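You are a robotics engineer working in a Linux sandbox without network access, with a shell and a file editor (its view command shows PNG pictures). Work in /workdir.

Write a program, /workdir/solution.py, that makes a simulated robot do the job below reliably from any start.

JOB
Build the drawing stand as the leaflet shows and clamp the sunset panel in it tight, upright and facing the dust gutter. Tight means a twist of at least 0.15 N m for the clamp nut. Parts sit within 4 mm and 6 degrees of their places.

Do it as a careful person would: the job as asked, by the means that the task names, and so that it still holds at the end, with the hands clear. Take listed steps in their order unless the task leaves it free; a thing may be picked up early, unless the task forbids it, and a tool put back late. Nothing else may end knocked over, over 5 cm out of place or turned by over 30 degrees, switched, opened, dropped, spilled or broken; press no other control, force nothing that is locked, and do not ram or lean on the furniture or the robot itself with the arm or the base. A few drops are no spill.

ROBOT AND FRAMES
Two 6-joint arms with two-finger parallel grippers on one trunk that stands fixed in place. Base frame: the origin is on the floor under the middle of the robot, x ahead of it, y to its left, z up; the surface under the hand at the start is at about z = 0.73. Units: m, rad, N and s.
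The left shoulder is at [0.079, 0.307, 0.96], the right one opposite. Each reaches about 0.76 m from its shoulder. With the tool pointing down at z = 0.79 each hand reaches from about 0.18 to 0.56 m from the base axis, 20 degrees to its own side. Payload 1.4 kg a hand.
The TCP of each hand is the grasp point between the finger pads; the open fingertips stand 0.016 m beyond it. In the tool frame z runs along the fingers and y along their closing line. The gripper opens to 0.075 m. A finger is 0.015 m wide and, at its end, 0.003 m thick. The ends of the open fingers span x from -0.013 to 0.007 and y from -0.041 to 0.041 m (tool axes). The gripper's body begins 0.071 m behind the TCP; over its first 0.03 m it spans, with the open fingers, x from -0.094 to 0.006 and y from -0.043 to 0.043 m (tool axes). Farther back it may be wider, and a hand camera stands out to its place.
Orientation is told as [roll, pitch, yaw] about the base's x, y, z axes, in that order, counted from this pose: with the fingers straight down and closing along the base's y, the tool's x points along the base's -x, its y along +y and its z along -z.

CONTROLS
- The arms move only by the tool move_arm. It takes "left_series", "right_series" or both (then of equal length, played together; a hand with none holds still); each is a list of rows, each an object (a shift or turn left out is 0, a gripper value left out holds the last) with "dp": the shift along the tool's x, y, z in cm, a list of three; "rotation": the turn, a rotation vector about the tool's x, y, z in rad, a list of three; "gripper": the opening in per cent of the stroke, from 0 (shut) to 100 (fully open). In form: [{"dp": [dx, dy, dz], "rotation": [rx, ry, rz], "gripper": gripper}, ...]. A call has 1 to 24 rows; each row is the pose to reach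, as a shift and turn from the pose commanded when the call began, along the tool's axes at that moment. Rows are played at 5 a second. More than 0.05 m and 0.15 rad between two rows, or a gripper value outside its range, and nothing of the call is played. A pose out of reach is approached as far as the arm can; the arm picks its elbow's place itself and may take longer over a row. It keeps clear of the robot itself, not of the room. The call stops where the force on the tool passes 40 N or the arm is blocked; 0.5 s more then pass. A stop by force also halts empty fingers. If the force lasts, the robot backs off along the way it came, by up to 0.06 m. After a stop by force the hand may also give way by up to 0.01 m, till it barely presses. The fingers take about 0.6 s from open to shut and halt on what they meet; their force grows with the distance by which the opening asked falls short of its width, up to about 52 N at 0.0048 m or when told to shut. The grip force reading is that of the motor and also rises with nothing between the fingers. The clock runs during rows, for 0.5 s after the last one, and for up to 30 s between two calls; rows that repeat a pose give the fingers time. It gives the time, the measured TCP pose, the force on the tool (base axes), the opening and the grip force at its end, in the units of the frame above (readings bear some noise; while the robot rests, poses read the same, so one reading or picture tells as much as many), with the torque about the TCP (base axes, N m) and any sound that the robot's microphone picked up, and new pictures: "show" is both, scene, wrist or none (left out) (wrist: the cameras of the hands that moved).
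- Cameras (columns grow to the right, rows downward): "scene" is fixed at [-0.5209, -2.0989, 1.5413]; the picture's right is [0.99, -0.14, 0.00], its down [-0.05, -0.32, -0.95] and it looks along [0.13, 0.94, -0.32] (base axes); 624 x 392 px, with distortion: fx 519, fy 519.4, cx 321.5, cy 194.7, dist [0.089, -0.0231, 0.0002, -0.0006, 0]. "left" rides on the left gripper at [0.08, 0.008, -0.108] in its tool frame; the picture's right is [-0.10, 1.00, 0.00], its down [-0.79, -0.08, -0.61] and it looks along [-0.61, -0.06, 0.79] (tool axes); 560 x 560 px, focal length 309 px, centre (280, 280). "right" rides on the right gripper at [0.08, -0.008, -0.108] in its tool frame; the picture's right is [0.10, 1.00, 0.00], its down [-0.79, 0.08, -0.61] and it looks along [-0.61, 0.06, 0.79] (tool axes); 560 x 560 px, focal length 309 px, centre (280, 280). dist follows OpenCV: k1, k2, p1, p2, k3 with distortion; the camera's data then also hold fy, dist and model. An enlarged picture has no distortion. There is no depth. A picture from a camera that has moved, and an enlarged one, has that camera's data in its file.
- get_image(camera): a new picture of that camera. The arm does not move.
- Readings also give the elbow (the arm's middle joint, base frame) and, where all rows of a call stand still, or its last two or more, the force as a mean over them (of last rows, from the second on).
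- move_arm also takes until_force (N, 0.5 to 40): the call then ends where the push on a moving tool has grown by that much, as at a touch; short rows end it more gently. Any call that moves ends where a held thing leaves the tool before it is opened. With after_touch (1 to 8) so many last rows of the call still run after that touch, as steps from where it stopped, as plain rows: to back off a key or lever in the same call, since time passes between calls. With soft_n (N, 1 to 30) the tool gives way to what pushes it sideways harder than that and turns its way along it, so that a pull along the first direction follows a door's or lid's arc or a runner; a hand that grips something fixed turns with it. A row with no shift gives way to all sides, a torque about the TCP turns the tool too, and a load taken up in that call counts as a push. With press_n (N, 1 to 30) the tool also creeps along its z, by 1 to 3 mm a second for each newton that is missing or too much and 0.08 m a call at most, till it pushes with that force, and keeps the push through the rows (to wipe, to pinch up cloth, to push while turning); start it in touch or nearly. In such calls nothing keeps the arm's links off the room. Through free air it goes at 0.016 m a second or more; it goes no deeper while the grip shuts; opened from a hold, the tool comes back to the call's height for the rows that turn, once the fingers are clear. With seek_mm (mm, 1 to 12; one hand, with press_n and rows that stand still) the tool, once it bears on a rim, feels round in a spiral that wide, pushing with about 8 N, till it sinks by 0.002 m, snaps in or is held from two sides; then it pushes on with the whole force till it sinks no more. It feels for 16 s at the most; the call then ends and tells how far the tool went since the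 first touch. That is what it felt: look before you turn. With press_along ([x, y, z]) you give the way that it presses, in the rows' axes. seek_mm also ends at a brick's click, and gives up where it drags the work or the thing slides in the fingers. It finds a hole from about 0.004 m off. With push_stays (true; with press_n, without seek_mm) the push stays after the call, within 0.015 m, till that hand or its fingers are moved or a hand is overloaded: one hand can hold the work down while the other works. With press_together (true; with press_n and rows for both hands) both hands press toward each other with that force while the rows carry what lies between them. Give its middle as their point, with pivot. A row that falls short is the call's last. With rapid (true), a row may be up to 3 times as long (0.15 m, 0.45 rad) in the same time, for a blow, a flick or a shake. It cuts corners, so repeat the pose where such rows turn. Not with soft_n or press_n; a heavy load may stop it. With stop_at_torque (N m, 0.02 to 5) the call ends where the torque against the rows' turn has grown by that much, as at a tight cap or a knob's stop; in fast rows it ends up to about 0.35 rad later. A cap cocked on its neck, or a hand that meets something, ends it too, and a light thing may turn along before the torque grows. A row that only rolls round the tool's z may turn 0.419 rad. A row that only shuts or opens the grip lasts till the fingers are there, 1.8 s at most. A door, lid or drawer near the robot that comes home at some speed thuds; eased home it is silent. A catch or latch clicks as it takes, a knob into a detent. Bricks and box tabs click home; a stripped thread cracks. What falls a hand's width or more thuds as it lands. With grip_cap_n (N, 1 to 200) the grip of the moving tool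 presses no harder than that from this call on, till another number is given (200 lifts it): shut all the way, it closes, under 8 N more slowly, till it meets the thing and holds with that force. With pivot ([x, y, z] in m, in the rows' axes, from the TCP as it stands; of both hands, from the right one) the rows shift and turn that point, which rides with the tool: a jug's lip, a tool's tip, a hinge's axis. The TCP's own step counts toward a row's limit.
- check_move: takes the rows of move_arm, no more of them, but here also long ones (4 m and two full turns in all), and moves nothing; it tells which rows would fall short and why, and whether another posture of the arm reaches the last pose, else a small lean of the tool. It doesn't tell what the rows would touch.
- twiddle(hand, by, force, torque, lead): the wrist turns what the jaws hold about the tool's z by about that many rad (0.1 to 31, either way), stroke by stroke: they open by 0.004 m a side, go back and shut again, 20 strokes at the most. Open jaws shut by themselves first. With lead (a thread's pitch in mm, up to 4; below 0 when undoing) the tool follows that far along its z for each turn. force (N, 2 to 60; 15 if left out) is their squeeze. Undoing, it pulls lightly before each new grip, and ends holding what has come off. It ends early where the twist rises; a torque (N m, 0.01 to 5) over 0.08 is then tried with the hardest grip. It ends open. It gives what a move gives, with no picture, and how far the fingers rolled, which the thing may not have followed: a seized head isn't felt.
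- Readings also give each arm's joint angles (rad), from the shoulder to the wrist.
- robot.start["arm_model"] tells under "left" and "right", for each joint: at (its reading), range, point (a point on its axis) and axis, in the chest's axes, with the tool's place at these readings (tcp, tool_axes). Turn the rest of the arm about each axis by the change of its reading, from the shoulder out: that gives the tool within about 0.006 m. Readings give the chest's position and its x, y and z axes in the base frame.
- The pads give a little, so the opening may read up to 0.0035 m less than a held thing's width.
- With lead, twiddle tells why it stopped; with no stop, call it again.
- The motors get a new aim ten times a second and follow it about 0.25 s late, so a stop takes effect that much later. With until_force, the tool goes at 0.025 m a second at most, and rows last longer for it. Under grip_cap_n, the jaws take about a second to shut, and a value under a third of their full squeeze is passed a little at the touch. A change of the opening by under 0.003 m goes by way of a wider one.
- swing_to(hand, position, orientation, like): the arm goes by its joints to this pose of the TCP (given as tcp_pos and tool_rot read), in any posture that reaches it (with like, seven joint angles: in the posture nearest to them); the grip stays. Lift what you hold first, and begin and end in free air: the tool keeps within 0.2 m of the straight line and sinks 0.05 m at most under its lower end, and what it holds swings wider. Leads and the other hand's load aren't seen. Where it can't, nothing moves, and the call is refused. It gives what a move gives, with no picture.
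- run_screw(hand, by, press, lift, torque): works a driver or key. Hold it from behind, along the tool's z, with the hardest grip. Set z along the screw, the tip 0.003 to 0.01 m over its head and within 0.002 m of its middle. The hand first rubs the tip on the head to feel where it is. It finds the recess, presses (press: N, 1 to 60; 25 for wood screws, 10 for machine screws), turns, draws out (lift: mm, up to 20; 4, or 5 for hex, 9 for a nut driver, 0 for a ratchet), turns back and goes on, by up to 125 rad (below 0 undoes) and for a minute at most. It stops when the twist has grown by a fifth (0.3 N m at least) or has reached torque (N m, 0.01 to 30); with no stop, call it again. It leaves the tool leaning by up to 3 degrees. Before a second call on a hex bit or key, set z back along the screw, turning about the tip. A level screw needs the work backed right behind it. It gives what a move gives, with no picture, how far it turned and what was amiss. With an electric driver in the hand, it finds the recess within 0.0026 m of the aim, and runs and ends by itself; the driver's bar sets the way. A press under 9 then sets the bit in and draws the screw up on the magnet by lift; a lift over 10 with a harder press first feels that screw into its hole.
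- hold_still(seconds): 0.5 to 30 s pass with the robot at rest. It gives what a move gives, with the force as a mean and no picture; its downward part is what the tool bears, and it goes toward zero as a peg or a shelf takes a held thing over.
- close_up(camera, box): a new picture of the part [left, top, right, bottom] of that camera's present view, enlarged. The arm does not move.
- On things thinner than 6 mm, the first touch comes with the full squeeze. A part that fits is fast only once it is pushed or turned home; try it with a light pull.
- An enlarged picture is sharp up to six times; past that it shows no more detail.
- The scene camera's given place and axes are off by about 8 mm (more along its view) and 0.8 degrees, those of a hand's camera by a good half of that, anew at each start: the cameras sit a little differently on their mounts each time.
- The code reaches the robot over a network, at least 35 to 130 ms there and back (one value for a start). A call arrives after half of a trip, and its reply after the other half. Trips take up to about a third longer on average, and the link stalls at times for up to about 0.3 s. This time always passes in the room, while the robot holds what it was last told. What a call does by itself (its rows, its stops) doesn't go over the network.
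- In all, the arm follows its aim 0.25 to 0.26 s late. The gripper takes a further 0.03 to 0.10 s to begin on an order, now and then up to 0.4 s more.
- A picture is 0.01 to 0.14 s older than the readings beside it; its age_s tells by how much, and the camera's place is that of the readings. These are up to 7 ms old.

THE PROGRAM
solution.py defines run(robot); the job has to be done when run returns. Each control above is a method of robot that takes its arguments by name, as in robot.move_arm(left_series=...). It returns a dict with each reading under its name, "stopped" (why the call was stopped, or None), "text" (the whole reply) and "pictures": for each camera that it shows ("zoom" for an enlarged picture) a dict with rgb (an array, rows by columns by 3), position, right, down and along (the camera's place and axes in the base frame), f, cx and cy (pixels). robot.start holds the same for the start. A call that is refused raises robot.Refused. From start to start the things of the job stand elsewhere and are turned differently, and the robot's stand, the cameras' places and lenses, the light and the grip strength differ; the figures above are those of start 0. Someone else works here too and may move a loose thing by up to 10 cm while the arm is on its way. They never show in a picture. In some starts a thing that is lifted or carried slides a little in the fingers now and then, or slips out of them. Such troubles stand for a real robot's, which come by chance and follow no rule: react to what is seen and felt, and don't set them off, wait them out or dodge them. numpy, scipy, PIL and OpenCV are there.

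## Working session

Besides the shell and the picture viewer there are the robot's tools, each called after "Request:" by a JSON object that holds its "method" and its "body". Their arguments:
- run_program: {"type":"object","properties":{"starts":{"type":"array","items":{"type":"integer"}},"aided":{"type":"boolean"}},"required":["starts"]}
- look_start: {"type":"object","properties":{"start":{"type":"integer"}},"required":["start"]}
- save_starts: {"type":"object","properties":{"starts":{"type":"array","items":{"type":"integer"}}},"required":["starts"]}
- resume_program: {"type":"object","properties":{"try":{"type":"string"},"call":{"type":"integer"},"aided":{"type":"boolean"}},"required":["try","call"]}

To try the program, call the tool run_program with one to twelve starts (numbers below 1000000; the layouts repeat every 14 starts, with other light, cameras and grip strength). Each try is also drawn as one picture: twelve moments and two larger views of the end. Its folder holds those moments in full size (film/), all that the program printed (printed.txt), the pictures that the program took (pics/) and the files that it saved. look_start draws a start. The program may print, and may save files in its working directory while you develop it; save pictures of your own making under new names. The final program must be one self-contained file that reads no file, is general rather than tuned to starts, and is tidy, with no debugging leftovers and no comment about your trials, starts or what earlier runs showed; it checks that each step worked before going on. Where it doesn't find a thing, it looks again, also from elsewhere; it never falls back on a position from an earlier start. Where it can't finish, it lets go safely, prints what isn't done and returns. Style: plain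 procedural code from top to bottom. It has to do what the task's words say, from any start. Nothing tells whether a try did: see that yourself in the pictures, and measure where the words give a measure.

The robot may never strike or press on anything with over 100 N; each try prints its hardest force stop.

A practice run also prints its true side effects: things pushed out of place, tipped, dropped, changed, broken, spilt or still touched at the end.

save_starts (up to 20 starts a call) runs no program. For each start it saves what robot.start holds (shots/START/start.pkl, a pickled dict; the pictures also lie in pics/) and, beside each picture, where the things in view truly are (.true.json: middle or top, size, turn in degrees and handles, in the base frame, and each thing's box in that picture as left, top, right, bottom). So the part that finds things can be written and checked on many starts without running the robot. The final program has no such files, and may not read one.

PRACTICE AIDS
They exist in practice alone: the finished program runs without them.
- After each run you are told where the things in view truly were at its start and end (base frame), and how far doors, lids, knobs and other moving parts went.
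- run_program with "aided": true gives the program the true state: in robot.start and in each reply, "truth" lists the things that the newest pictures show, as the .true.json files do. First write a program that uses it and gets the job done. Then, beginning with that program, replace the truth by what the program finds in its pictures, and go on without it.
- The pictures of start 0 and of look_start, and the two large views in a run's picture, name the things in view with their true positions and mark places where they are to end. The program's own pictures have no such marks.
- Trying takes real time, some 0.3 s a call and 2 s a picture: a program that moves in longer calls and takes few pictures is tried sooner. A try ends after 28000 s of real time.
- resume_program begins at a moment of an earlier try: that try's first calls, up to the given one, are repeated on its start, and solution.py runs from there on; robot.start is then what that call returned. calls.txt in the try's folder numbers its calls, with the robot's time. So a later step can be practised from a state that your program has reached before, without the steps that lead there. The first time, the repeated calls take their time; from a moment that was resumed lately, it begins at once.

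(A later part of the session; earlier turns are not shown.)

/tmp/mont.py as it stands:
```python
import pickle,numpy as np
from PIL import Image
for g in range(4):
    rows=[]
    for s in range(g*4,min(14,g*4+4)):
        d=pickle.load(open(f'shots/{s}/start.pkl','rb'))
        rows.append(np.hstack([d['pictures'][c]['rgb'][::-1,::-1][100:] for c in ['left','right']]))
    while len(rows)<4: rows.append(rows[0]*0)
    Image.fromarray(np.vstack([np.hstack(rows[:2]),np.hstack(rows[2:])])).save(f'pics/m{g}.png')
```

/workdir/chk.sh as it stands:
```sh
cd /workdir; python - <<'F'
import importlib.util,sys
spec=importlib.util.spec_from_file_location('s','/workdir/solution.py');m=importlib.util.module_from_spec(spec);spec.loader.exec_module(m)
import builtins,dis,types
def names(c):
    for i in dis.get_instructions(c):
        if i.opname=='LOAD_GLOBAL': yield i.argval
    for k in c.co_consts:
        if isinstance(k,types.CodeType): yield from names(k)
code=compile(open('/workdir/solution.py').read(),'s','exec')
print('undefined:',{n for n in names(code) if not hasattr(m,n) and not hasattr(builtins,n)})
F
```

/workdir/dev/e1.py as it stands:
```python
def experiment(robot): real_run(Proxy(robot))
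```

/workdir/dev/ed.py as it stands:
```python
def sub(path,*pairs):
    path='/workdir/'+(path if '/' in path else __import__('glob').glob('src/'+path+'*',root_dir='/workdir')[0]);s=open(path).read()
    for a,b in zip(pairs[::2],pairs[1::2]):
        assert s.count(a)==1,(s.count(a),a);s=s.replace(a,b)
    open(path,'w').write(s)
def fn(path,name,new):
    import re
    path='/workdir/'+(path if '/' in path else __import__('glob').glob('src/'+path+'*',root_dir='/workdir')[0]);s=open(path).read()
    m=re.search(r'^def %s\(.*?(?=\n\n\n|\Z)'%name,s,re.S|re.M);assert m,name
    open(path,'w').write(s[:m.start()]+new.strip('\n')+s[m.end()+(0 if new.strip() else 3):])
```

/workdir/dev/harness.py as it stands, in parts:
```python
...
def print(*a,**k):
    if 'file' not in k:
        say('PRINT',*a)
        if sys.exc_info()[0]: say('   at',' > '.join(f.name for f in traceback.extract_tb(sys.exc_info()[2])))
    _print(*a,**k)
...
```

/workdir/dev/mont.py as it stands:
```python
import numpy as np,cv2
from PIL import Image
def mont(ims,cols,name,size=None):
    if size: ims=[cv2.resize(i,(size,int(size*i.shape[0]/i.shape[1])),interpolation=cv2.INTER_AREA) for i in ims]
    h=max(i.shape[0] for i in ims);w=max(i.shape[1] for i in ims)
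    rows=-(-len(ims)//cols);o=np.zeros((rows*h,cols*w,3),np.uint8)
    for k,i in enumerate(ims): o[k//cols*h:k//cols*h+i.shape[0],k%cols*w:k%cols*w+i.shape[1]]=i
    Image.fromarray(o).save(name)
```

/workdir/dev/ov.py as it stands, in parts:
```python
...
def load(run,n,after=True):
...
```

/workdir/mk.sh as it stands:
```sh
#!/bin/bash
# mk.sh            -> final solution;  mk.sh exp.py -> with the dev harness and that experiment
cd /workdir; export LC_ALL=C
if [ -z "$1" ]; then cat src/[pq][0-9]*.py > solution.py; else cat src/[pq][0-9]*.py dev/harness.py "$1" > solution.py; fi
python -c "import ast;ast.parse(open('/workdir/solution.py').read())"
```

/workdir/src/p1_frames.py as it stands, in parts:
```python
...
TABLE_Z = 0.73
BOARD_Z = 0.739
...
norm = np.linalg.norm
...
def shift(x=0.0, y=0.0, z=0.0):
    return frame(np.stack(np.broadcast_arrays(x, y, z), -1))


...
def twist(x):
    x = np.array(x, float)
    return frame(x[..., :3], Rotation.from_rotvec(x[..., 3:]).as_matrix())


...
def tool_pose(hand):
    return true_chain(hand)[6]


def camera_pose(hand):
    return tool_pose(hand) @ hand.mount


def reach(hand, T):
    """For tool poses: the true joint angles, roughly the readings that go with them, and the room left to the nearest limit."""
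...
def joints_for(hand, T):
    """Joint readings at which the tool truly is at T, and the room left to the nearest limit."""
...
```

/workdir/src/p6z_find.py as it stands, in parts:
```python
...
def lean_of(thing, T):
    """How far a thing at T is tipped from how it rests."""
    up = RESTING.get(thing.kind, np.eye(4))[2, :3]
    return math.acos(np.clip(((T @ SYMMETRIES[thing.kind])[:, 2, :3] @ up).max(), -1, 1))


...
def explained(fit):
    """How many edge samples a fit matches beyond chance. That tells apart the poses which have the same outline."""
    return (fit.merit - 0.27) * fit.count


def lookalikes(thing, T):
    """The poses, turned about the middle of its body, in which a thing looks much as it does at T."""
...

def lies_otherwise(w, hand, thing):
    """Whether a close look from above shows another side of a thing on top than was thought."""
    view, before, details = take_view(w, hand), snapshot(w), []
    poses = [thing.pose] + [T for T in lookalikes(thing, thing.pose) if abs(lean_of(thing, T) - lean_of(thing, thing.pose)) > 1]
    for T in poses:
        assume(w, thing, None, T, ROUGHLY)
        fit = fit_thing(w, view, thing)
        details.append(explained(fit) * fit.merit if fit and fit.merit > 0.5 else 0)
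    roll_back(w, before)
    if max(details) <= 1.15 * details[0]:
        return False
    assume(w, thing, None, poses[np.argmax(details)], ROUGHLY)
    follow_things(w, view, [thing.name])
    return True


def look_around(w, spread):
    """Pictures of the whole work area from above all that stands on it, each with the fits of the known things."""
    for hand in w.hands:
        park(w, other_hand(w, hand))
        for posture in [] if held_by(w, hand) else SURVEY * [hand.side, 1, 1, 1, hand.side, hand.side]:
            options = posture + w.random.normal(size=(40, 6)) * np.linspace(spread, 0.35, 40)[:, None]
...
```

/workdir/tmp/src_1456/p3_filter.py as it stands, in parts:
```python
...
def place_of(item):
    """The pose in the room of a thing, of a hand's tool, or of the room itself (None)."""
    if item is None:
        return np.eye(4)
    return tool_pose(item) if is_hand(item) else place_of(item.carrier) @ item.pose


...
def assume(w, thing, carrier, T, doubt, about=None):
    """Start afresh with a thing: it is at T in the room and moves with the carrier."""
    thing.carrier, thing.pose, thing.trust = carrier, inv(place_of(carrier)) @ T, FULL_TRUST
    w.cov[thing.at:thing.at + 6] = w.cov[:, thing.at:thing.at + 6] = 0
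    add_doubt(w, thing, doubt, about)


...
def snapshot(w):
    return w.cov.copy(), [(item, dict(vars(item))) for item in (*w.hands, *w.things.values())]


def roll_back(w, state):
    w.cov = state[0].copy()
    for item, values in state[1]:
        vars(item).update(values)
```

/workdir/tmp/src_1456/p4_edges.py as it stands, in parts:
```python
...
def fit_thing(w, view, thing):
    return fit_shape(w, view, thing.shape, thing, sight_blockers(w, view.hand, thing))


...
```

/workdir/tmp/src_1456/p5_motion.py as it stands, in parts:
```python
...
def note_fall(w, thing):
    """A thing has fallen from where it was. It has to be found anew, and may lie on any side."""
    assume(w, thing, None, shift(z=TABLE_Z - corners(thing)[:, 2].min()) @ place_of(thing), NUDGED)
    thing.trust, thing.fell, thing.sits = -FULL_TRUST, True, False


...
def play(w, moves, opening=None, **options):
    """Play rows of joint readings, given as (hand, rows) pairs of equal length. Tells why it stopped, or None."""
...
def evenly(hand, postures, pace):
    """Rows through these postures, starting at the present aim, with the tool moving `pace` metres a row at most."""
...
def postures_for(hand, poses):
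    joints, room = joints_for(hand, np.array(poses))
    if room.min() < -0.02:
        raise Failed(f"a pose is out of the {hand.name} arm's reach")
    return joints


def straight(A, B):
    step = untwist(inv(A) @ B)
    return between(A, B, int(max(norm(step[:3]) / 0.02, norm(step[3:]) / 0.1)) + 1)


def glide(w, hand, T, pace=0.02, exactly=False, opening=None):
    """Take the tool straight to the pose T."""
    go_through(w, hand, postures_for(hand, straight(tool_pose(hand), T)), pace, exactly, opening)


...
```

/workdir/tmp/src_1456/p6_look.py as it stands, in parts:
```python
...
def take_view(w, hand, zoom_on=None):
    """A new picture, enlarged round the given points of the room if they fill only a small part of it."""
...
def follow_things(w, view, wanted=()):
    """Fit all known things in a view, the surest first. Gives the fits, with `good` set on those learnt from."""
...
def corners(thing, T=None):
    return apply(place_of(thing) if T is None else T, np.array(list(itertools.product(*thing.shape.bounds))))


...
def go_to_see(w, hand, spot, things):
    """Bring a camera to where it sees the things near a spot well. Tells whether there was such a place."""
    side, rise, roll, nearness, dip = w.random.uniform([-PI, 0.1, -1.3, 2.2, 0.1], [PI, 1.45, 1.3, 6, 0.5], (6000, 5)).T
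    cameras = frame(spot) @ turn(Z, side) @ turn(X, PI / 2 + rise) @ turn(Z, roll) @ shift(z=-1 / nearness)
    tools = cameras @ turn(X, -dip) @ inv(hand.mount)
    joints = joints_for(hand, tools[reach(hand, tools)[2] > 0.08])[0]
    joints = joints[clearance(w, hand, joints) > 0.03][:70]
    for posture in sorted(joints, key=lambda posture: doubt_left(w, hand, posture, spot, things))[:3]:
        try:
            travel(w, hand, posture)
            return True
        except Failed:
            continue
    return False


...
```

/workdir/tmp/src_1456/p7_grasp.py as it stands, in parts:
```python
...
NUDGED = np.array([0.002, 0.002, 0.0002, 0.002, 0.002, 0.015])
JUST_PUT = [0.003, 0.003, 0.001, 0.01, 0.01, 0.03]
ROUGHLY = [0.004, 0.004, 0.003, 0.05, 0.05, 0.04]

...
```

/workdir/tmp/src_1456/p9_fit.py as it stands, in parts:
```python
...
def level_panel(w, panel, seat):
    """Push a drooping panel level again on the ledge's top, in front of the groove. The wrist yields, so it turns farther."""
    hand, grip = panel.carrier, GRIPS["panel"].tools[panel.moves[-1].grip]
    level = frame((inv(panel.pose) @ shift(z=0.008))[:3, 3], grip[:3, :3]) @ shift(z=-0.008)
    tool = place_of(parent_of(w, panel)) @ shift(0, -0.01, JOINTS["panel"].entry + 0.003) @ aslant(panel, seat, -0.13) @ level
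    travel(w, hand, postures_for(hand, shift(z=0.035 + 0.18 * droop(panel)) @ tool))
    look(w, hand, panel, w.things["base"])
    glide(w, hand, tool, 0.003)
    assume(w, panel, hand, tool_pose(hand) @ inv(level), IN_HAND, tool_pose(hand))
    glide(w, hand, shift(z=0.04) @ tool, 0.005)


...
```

View /workdir/tmp/a.png

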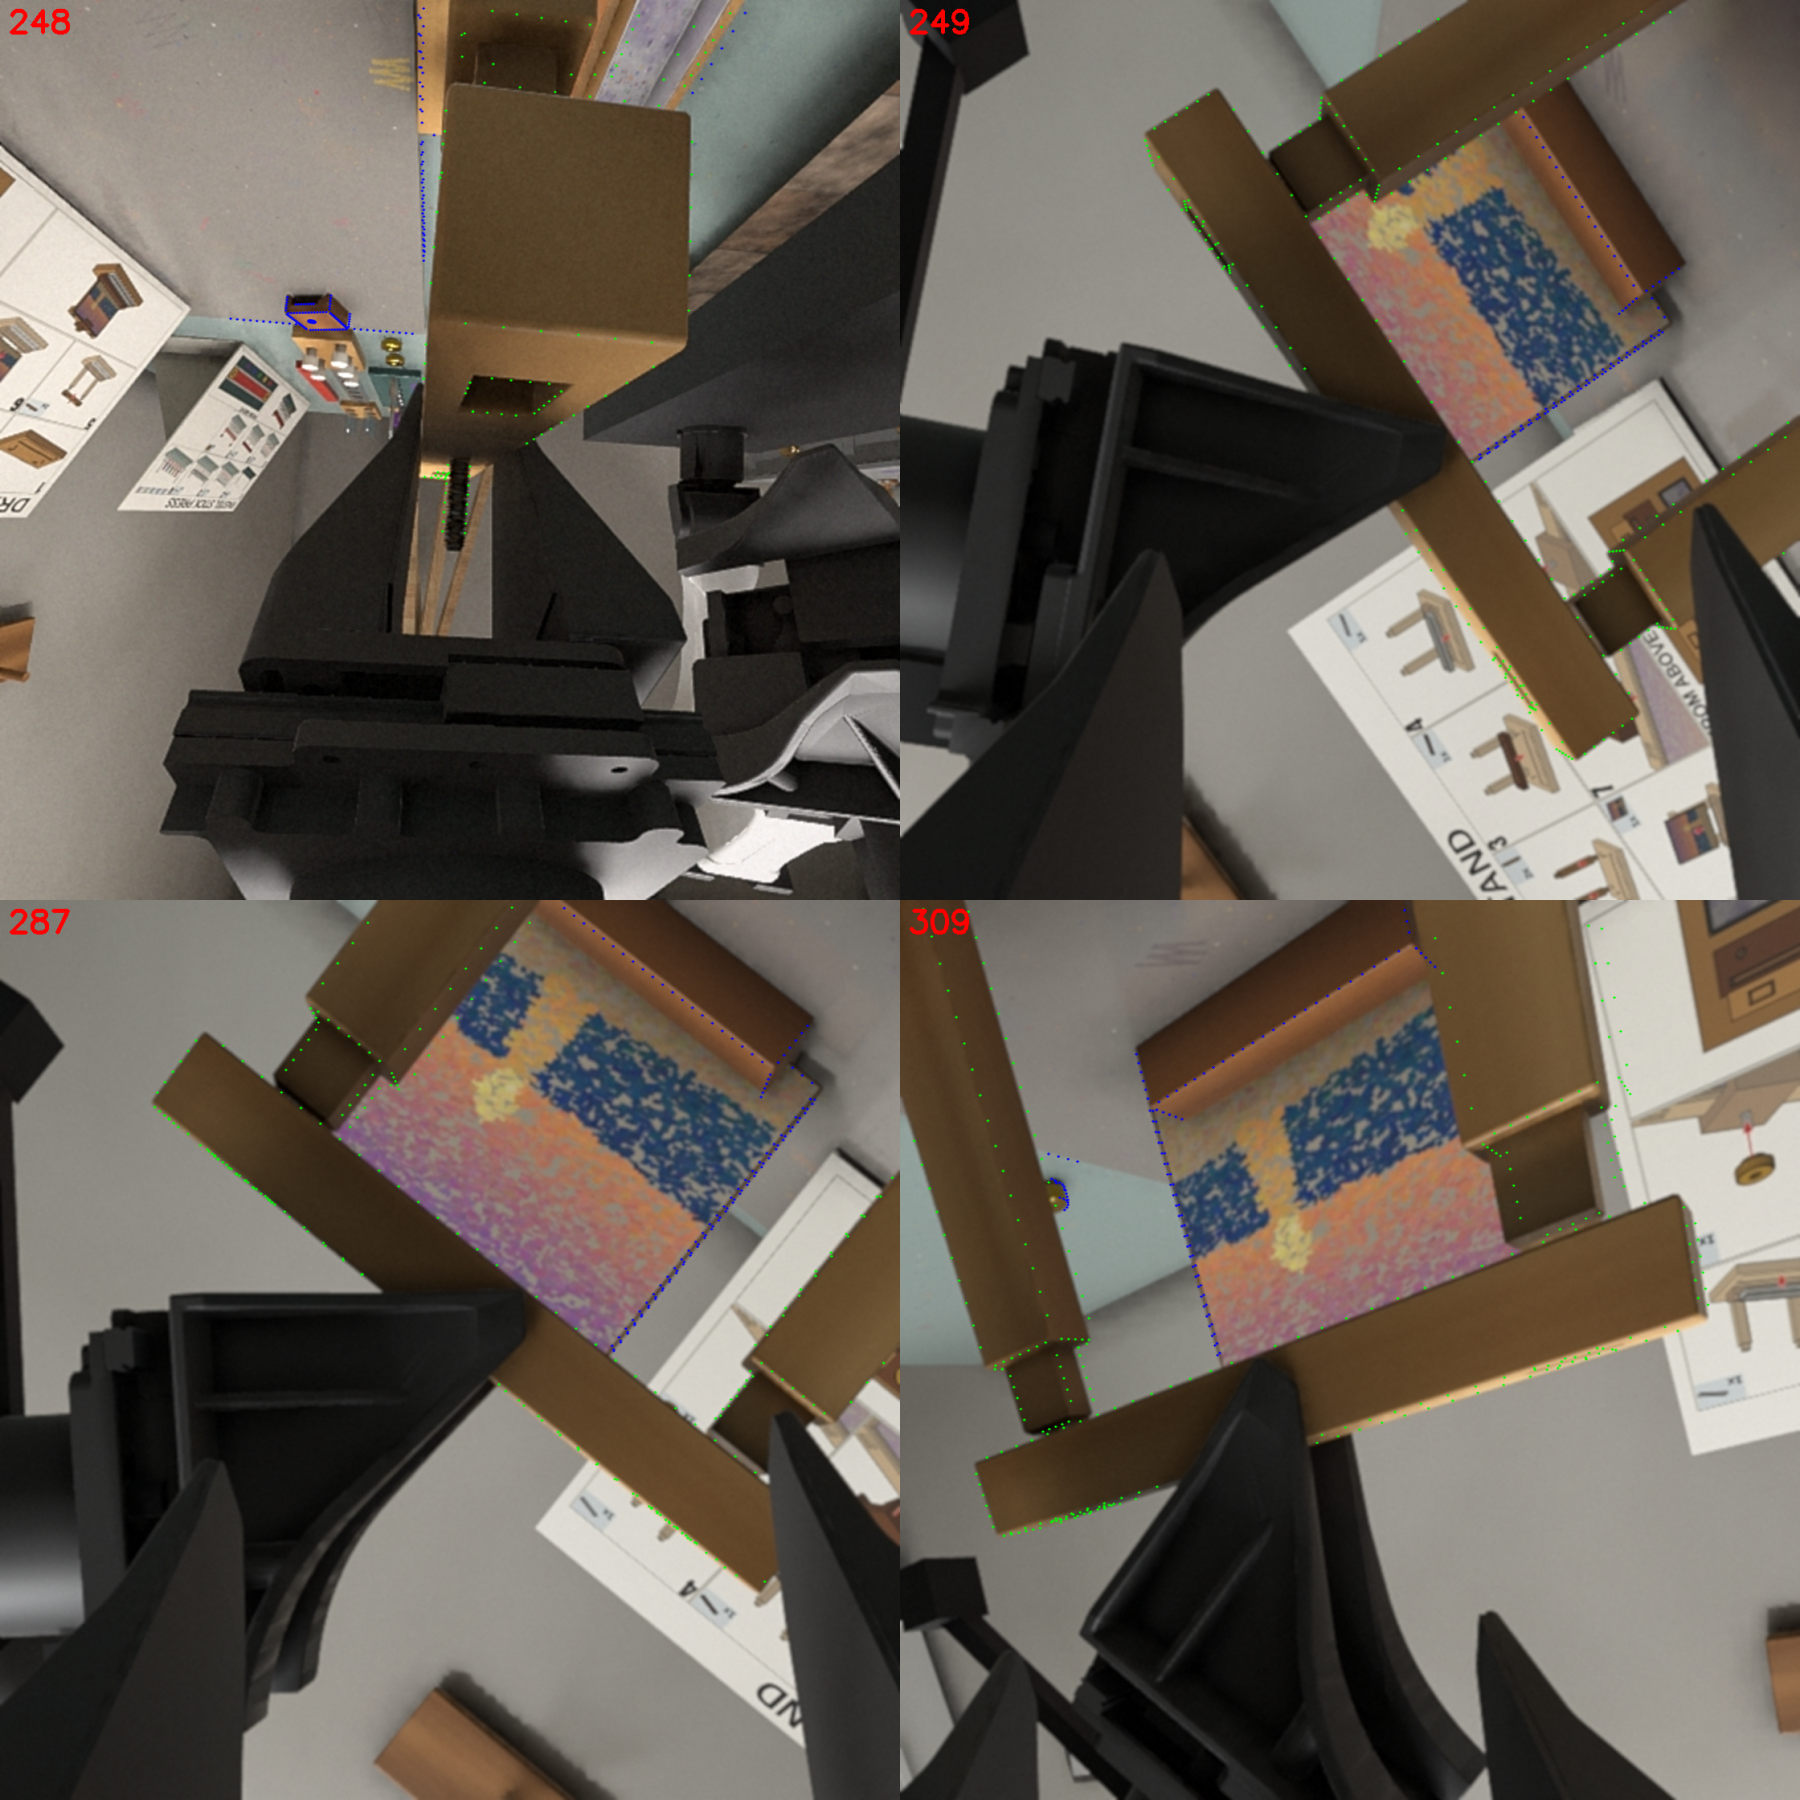

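```bash
cd /workdir/dev; export OMP_NUM_THREADS=1; python - <<'E'
from ed import *
sub('p6_','''"""Bring a camera to where it sees the things near a spot well. Tells whether there was such a place."""''',
'''"""Bring a camera to a new place from which it sees the things near a spot well. Tells whether there was one."""''',
'''    joints = joints_for(hand, tools[reach(hand, tools)[2] > 0.08])[0]
''','''    elsewhere = norm((cameras - camera_pose(hand))[:, :3, 3], axis=1) > 0.08
    joints = joints_for(hand, tools[elsewhere & (reach(hand, tools)[2] > 0.08)])[0]
''')
sub('p5','''shift(z=TABLE_Z - corners(thing)[:, 2].min()) @ place_of(thing), NUDGED)''','''shift(z=(TABLE_Z + BOARD_Z) / 2 - corners(thing)[:, 2].min()) @ place_of(thing), ROUGHLY)''')
sub('p7','ROUGHLY = [0.004, 0.004, 0.003, 0.05, 0.05, 0.04]','ROUGHLY = np.array([0.004, 0.004, 0.003, 0.05, 0.05, 0.04])')
sub('p9','''    glide(w, hand, tool, 0.003)
''','''    play(w, [(hand, evenly(hand, postures_for(hand, straight(tool_pose(hand), tool)), 0.003))])
''')
fn('p6z','lies_otherwise','''def lies_otherwise(w, hand, thing):
    """Whether a close look from above shows another side of a thing on top than was thought.

    The first round settles the thing's outline, and the second one compares the poses that share it.
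    """
    view, before, T, lean = take_view(w, hand), snapshot(w), thing.pose, lean_of(thing, thing.pose)
    for doubt in (ROUGHLY, 0.05 * ROUGHLY):
        trials = [(0, T)]
        for guess in [T] + lookalikes(thing, T):
            assume(w, thing, None, guess, doubt)
            fit, odds = fit_thing(w, view, thing), 1.15 if abs(lean_of(thing, guess) - lean) < 1 else 1
            if fit and fit.merit > 0.5:
                trials.append((odds * explained(fit) * fit.merit, guess @ twist(fit.change)))
        T = max(trials, key=lambda trial: trial[0])[1]
    roll_back(w, before)
    if abs(lean_of(thing, T) - lean) < 1:
        return False
    assume(w, thing, None, T, ROUGHLY)
    follow_things(w, view, [thing.name])
    return True
''')
E
cd ..; ./chk.sh; grep -n "ROUGHLY" src/*; grep -l "in hand False" runs/04[89]*/dev.txt runs/05*/dev.txt; grep -h -A6 "TAKE" runs/048*/dev.txt runs/05[01]*/dev.txt | grep -v " mv \|route\|^--" | cut -c1-170 | head -90
```

```text
undefined: set()
src/p5_motion.py:200:    assume(w, thing, None, shift(z=(TABLE_Z + BOARD_Z) / 2 - corners(thing)[:, 2].min()) @ place_of(thing), ROUGHLY)
src/p6z_find.py:253:    for doubt in (ROUGHLY, 0.05 * ROUGHLY):
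src/p6z_find.py:264:    assume(w, thing, None, T, ROUGHLY)
src/p7_grasp.py:51:ROUGHLY = np.array([0.004, 0.004, 0.003, 0.05, 0.05, 0.04])
runs/055_start60/dev.txt
26 TAKE ledge left [-0.  0. 22.  0. -0.  0.] skew 0.00 cost 21.5 [460. 270. 739.]
29 LOOK l f309 base 78,83/0/70 board 100,91/3/27 ledge 94,92/1/145 clamp 89,81/0/47 gutter 96,86/13/102
31 LOOK l f309 base 78,74/0/42 ledge 95,85/0/144 board 100,88/0/25 clamp 97,94/1/49 gutter 98,91/5/80
63 TAKE nut right [  -3.    -5.2   19.4  273.9 -474.4 1022.3] skew 0.00 cost 22.0 [ 530. -405.  730.]
66 LOOK r f309 nut 71,58/4/64
68 LOOK r f309 nut 72,58/4/65
102 TAKE post 1 right [    0.      9.     25.  -1209.2 -1209.2 -1209.2] skew 0.00 cost 21.6 [ 495. -225.  748.]
105 LOOK r f309 !base 51,62/1/27 post2 80,52/4/83 block 81,45/3/49 post1 93,91/1/66
107 LOOK r f309 post2 78,66/3/56 block 92,69/2/53 post1 96,93/1/64
26 TAKE gutter left [-0.  0. 23.  0. -0.  0.] skew 0.00 cost 21.5 [250. 270. 730.]
29 LOOK l f309 gutter 92,89/2/114 board 97,84/0/35
31 LOOK l f309 gutter 90,78/1/113 board 92,86/1/27
65 TAKE clamp left [   3.    -0.    20.2  813.1   -0.  3034.5] skew 0.00 cost 22.0 [530. 180. 739.]
68 LOOK l f309 clamp 98,96/1/90 ledge 97,85/1/47
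70 LOOK l f309 clamp 97,96/1/90 ledge 97,80/1/48
103 TAKE clamp left [   -6.4     0.      7.3 -2952.1     0.   1074.5] skew 0.00 cost 23.8 [390. 315. 761.]
106 LOOK l f309 panel 88,66/0/25 ledge 93,79/1/164 rail 72,65/0/69 board 71,62/3/56 base 78,77/1/128 gutter 68,52/3/47 clamp 90,82/0/70
108 LOOK l f309 ledge 84,74/1/154 base 66,54/2/95 board 71,51/1/39 clamp 88,83/0/70 !gutter 47,48/1/44
145 TAKE clamp left [ -16.6    0.    18.9    0.  -872.7    0. ] skew 0.15 cost 23.0 [355. 315. 730.]
148 LOOK l f309 gutter 97,92/3/44 ledge 98,77/1/82 board 78,78/1/61 clamp 91,85/2/60
150 LOOK l f309 ledge 100,81/1/49 board 100,93/4/53 clamp 79,70/1/59
187 TAKE ledge left [-0.  0. 22.  0. -0.  0.] skew 0.00 cost 21.5 [530. 315. 739.]
190 LOOK l f309 board 96,92/1/33 clamp 98,95/7/93 ledge 95,84/3/141
192 LOOK l f309 clamp 98,94/1/100 ledge 92,88/0/140
26 TAKE rail right [   3.4   -0.    18.9  944.7   -0.  2996.2] skew 0.00 cost 22.0 [ 530. -450.  730.]
29 LOOK r f309 rail 94,92/1/134
31 LOOK r f309 rail 91,81/2/135
63 TAKE nut left [  -3.9   -6.7   18.2  365.  -632.1 1002.7] skew 0.15 cost 23.5 [530. -45. 739.]
66 LOOK l f309 panel 77,77/10/87 block 91,81/6/56 rail 78,45/0/46 nut 74,56/4/58
68 LOOK l f309 panel 77,30/9/94 block 93,87/1/48 rail 90,84/9/32 nut 77,68/3/58
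101 TAKE nut right [   -9.4     5.4    14.1  -296.7 -1107.3  -465.7] skew 0.15 cost 23.8 [ 355.  -360.   741.4]
103 LOOK r f309 post2 70,51/2/72 post1 76,42/2/42 nut 67,65/10/43
105 LOOK r f309 post2 85,72/1/68 nut 58,55/3/48
142 TAKE gutter left [-0.  0. 23.  0. -0.  0.] skew 0.00 cost 21.5 [460. 270. 739.]
145 LOOK l f309 ledge 100,93/1/86 clamp 95,90/8/90 gutter 93,92/1/114
147 LOOK l f309 ledge 95,72/0/61 gutter 93,92/0/113 clamp 96,90/4/76
26 TAKE clamp left [  -0.    -0.    23.     0.    -0.  1570.8] skew 0.00 cost 21.5 [495. 315. 739.]
29 LOOK l f309 clamp 100,98/1/96 ledge 90,85/0/43 gutter 79,70/1/29
31 LOOK l f309 clamp 100,98/0/96 ledge 86,83/0/38
63 TAKE clamp right [   -8.4     0.      0.  -2952.1     0.   1074.5] skew 0.15 cost 27.5 [ 250. -270.  761.]
65 LOOK r f309 ledge 92,85/0/135 board 86,80/1/52 base 100,96/2/58 clamp 96,87/1/50
67 LOOK r f309 ledge 89,86/1/78 clamp 100,90/0/36 base 93,88/0/47
98 TAKE clamp right [   -8.4     0.      0.  -2952.1     0.   1074.5] skew 0.41 cost 28.6 [ 250. -270.  761.]
101 LOOK r f309 ledge 91,87/0/154 clamp 66,46/2/36 base 95,90/1/60
103 LOOK r f309 ledge 91,88/1/107 base 98,95/0/57
143 TAKE post 2 right [    0.      9.     24.2 -1273.2  1273.2  1166.7] skew 0.00 cost 21.8 [ 355. -360.  739.]
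146 LOOK r f309 rail 95,88/1/97 post1 88,76/1/116 board 92,87/1/39 post2 94,87/0/96 clamp 82,83/0/29
148 LOOK r f309 rail 96,88/0/109 post1 85,76/1/82 post2 98,90/0/81
182 TAKE rail right [  1.6   0.   19.8   0.  261.8   0. ] skew 0.00 cost 21.8 [ 530. -225.  739.]
185 LOOK r f309 post1 100,90/1/30 post2 76,50/2/25 rail 96,85/4/116 block 100,90/1/28 board 91,82/5/34
187 LOOK r f309 post1 97,90/3/44 rail 92,78/0/114 block 97,78/4/43
221 TAKE rail right [  34.8   13.2   11.   358.2 2031.6 2031.6] skew 0.00 cost 24.7 [ 355.  -405.   740.8]
224 LOOK r f309 rail 94,87/1/107 post2 91,80/2/46 clamp 96,92/3/51 board 89,71/2/28
226 LOOK r f309 rail 90,85/1/102 board 96,84/0/26 post2 95,86/4/41 clamp 97,91/0/34
263 TAKE rail right [    0.      4.9    41.4  -748.6  -748.6 -1438. ] skew 0.00 cost 24.8 [ 355. -405.  730.]
266 LOOK r f309 rail 71,55/2/170 post1 98,90/1/51 post2 98,93/2/71 clamp 98,94/2/61 board 73,46/1/38
268 LOOK r f309 rail 71,56/1/170 post1 100,94/2/38 post2 95,88/0/46 board 80,59/1/31 clamp 96,89/0/31
26 TAKE rail left [   3.9   -0.    42.6 1074.5   -0.  2952.1] skew 0.00 cost 27.4 [ 285.  -360.   739.8]
29 LOOK l f309 rail 94,88/3/124
31 LOOK l f309 rail 87,85/1/158
67 TAKE rail right [    0.      9.     44.3  -748.6  -748.6 -1438. ] skew 0.30 cost 26.4 [ 285. -450.  730.]
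71 LOOK r f309 rail 75,65/7/168 board 100,89/2/33
73 LOOK r f309 rail 77,66/1/170
26 TAKE nut right [   -0.      0.     19.     -0.     -0.  -1047.2] skew 0.00 cost 21.6 [ 320. -270.  730.]
28 LOOK r f309 post2 96,85/1/62 nut 73,69/2/57
30 LOOK r f309 post2 89,70/2/58 nut 73,69/2/57
79 TAKE ledge left [  -3.4    0.    20.9    0.  -610.9    0. ] skew 0.00 cost 0.4 True
84 LOOK l f309 rail 85,77/0/57 panel 88,66/3/104 post2 74,69/5/128 ledge 97,96/6/141 post1 75,66/5/60 block 100,95/4/32 base 98,95/10/58
110 TAKE panel left [  -87.9     0.     86.4     0.  -1396.3     0. ] skew 0.10 cost 0.5 True
114 LOOK l f309 rail 95,96/1/128 panel 98,96/11/156 post1 92,73/1/66 post2 83,57/1/31
116 LOOK l f309 rail 73,62/5/73 panel 97,95/6/168 !post1 83,53/21/55 block 79,75/3/34
26 TAKE ledge left [   0.    -0.    22.     0.    -0.  3141.6] skew 0.00 cost 21.6 [355. 180. 730.]
29 LOOK l f309 gutter 80,61/1/66 ledge 91,81/2/143 board 100,87/2/41 clamp 100,95/0/42
31 LOOK l f309 gutter 56,39/3/25 ledge 92,77/0/143 clamp 95,90/1/65 board 100,82/1/35
41 TAKE rail right [  -1.6    0.    19.8 -410.1    0.  3114.7] skew 0.00 cost 21.7 [ 250. -315.  730.]
45 LOOK r f309 rail 95,96/1/146 post2 100,66/1/27
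47 LOOK r f309 rail 92,89/1/131
78 TAKE ledge left [ -1.    0.   27.    0.  -87.3   0. ] skew 0.00 cost 0.4 True
83 LOOK l f309 base 65,80/1/44 board 68,47/1/72 ledge 98,96/1/140 gutter 80,73/4/97
130 TAKE panel right [  87.3   -0.    58.4 1688.    -0.  2649.6] skew 0.45 cost 1.8 True
134 LOOK r f309 panel 82,78/3/178 block 97,94/5/85 clamp 76,74/4/94 board 93,86/1/30 gutter 57,40/2/35 post1 78,73/2/28
136 LOOK r f309 panel 73,73/0/122 clamp 68,61/1/94 block 93,85/3/65 board 96,85/2/27 !gutter 46,40/1/28
26 TAKE ledge left [   0.    -0.    33.     0.    -0.  3141.6] skew 0.00 cost 24.7 [495.  270.  755.6]
29 LOOK l f309 gutter 86,70/2/130 ledge 93,77/3/144 clamp 96,89/5/83 board 92,87/2/40
31 LOOK l f309 gutter 93,80/1/130 ledge 95,77/0/144 clamp 96,89/1/78 board 94,84/0/34
67 TAKE ledge left [   -1.4    24.9    12.  -1569.7   -68.5    68.5] skew 0.00 cost 25.2 [495.  270.  745.2]
71 LOOK l f309 clamp 99,96/2/109 ledge 96,93/0/90 board 92,87/1/39 gutter 100,82/1/33
73 LOOK l f309 clamp 99,96/2/110 ledge 95,93/1/89 board 100,94/1/33
109 TAKE post 1 right [    0.     19.9     1.4 -1144.7  1144.7  1249.2] skew 0.00 cost 24.9 [ 385.9 -412.   745.4]
111 LOOK r f309 post2 90,82/3/101 post1 96,86/0/83 block 98,88/3/51 panel 82,66/1/41 board 100,94/0/31
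```

```bash
cd /workdir/dev; export OMP_NUM_THREADS=1; cat > t_lo.py <<'E'
# lies_otherwise from every lookalike start: prints final leans
from ov import *
import common,re,os
cases=[]
for d in sorted(glob.glob('/workdir/runs/048*')+glob.glob('/workdir/runs/05[01]*')+glob.glob('/workdir/runs/049_start50')+glob.glob('/workdir/runs/055_start60')):
    name=None
    for l in open(d+'/dev.txt'):
        m=re.match(r'(\d+) TAKE (\w+( \d)?) ',l)
        if m: name=m[2]
        m=re.match(r'(\d+) LOOK',l)
        if m and name:
            if name!='panel': cases.append((os.path.basename(d),int(m[1]),name))
            name=None
for run,n,name in cases[int(sys.argv[1])::2]:
    out=[]
    for k in (None,0,1,2):
        w,view=load(run,n,True);t=w.things[name];t.fell=True;common.take_view=lambda *a:view
        l0=lean_of(t,t.pose)
        if k is not None: t.pose=lookalikes(t,t.pose)[-6+k]
        t.pose=shift(*np.random.normal(0,.0015,3))@t.pose;l1=lean_of(t,t.pose)
        lies_otherwise(w,view.hand,t);out.append('%.1f>%.1f'%(l1,lean_of(t,t.pose)))
    print(run,n,name,' '.join(out),flush=True)
E
timeout 550 python t_lo.py 0 > ../tmp/b1.txt 2>&1 & timeout 550 python t_lo.py 1 > ../tmp/b2.txt 2>&1; wait; sort -k1,1 -k2,2n ../tmp/b1.txt ../tmp/b2.txt
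```

```text
048_start1 29 ledge 0.0>0.0 1.6>0.0 3.1>0.0 1.6>0.0
048_start1 66 nut 0.1>0.1 1.6>0.0 3.1>0.0 1.5>0.0
048_start1 105 post 1 0.0>0.0 1.6>0.0 0.0>0.0 1.6>0.0
048_start3 29 gutter 0.0>0.0 1.6>0.0 3.1>0.0 1.6>0.0
048_start3 68 clamp 0.0>0.0 1.6>0.0 3.1>0.0 1.6>0.0
048_start3 106 clamp 3.0>3.0 1.5>2.9 0.2>0.2 1.6>3.0
048_start3 148 clamp 1.6>1.6 1.6>1.6 1.6>1.6 1.6>1.6
048_start3 190 ledge 0.0>0.0 1.6>0.0 3.1>0.0 1.6>0.0
048_start4 29 rail 0.1>0.1 1.5>1.5 3.1>1.5 1.6>0.1
048_start4 66 nut 0.0>0.0 1.6>0.0 3.1>0.0 1.5>0.0
048_start4 103 nut 1.7>1.7 1.6>1.6 1.5>1.5 1.6>1.6
048_start4 145 gutter 0.0>0.0 1.5>0.0 3.1>0.0 1.6>0.1
048_start7 29 clamp 0.0>0.0 1.6>0.0 3.1>0.0 1.6>0.0
048_start7 65 clamp 3.1>3.1 1.6>3.1 0.0>3.1 1.6>3.1
048_start7 101 clamp 3.0>3.0 1.7>3.1 0.1>3.1 1.5>3.1
048_start7 146 post 2 0.0>0.0 1.6>0.0 0.0>0.0 1.6>0.0
048_start7 185 rail 0.0>0.0 1.6>0.0 3.1>0.0 1.6>0.0
048_start7 224 rail 1.6>1.6 3.0>1.6 1.5>1.5 0.1>1.5
048_start7 266 rail 1.6>1.6 3.1>1.4 1.6>1.6 0.0>1.4
049_start50 68 post 1 0.0>0.0 1.6>0.1 0.0>0.0 1.6>0.1
049_start50 100 post 2 0.0>0.0 1.6>0.0 0.0>0.0 1.6>0.0
049_start50 153 ledge 0.0>0.0 1.6>0.0 3.1>0.0 1.6>0.0
049_start50 192 ledge 3.1>3.1 1.6>3.1 0.0>3.1 1.6>3.1
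049_start50 235 ledge 3.1>3.1 1.6>3.1 0.0>3.1 1.6>3.1
049_start50 277 ledge 0.0>3.1 1.6>3.1 3.1>3.1 1.6>3.1
049_start50 294 ledge 0.0>3.1 1.6>3.1 3.1>3.1 1.6>3.1
049_start50 324 gutter 0.0>0.0 1.5>0.0 3.1>0.0 1.6>0.0
049_start50 372 rail 0.0>0.0 1.6>0.0 3.1>0.0 1.6>0.0
050_start1 29 rail 0.0>0.0 1.6>1.6 3.1>1.5 1.6>1.6
050_start1 71 rail 1.6>1.6 3.1>1.6 1.6>1.6 0.0>1.6
050_start2 28 nut 0.1>0.1 1.6>0.1 3.1>0.1 1.6>0.1
050_start2 84 ledge 0.0>0.0 1.6>0.0 3.1>0.0 1.6>0.0
050_start5 29 ledge 0.1>0.1 1.6>0.1 3.1>0.1 1.5>0.1
050_start5 45 rail 0.0>0.0 1.6>0.0 3.1>0.0 1.6>0.0
050_start5 83 ledge 0.0>0.0 1.6>0.0 3.1>0.0 1.6>0.0
051_start1 29 ledge 0.0>0.0 1.6>0.0 3.1>0.0 1.6>0.0
051_start1 71 ledge 1.6>1.6 3.1>1.6 1.6>1.6 0.0>1.6
051_start1 111 post 1 0.0>0.0 1.6>0.0 0.0>0.0 1.6>0.0
051_start1 154 post 1 1.6>1.6 1.6>1.6 1.6>1.6 1.6>1.6
051_start2 29 nut 0.1>0.1 1.5>0.1 3.1>0.1 1.6>0.1
051_start2 87 ledge 0.0>0.0 1.6>0.0 3.1>0.0 1.6>0.0
051_start3 28 post 1 0.0>0.0 1.6>0.0 0.0>0.0 1.6>0.0
051_start4 29 ledge 0.1>0.1 1.6>0.1 3.0>0.1 1.5>0.1
055_start60 48 post 1 0.0>0.0 1.6>0.0 0.0>0.0 1.6>0.1
055_start60 82 post 2 0.0>0.0 1.6>0.0 0.0>0.0 1.6>0.0
055_start60 116 ledge 0.1>0.1 1.7>0.1 3.0>0.1 1.5>0.1
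055_start60 164 gutter 0.0>0.0 1.6>0.0 3.1>0.0 1.6>0.0
055_start60 199 gutter 0.0>0.0 1.5>0.0 3.1>0.0 1.6>0.0
055_start60 261 gutter 3.1>0.0 1.6>0.0 0.0>0.0 1.6>0.0
055_start60 264 gutter 0.0>0.0 1.6>0.0 3.1>0.0 1.6>0.0
055_start60 268 gutter 0.0>0.0 1.6>0.0 3.1>0.0 1.6>0.0
055_start60 307 gutter 0.2>0.2 1.4>0.0 3.0>3.0 1.8>0.0
055_start60 356 rail 0.1>0.1 1.6>0.1 3.1>0.1 1.5>0.1
055_start60 477 clamp 0.0>0.0 1.6>0.0 3.1>0.0 1.6>0.0
055_start60 494 clamp 0.0>0.0 1.6>0.0 3.1>0.0 1.6>0.0
055_start60 532 nut 0.0>0.0 1.6>0.0 3.1>0.0 1.6>0.0
055_start60 569 nut 0.0>0.0 1.6>0.0 3.1>0.0 1.6>0.0
```

```bash
cd /workdir && ./chk.sh && ./mk.sh dev/e1.py && cp -r src tmp/src_1600
```

```text
undefined: set()
```

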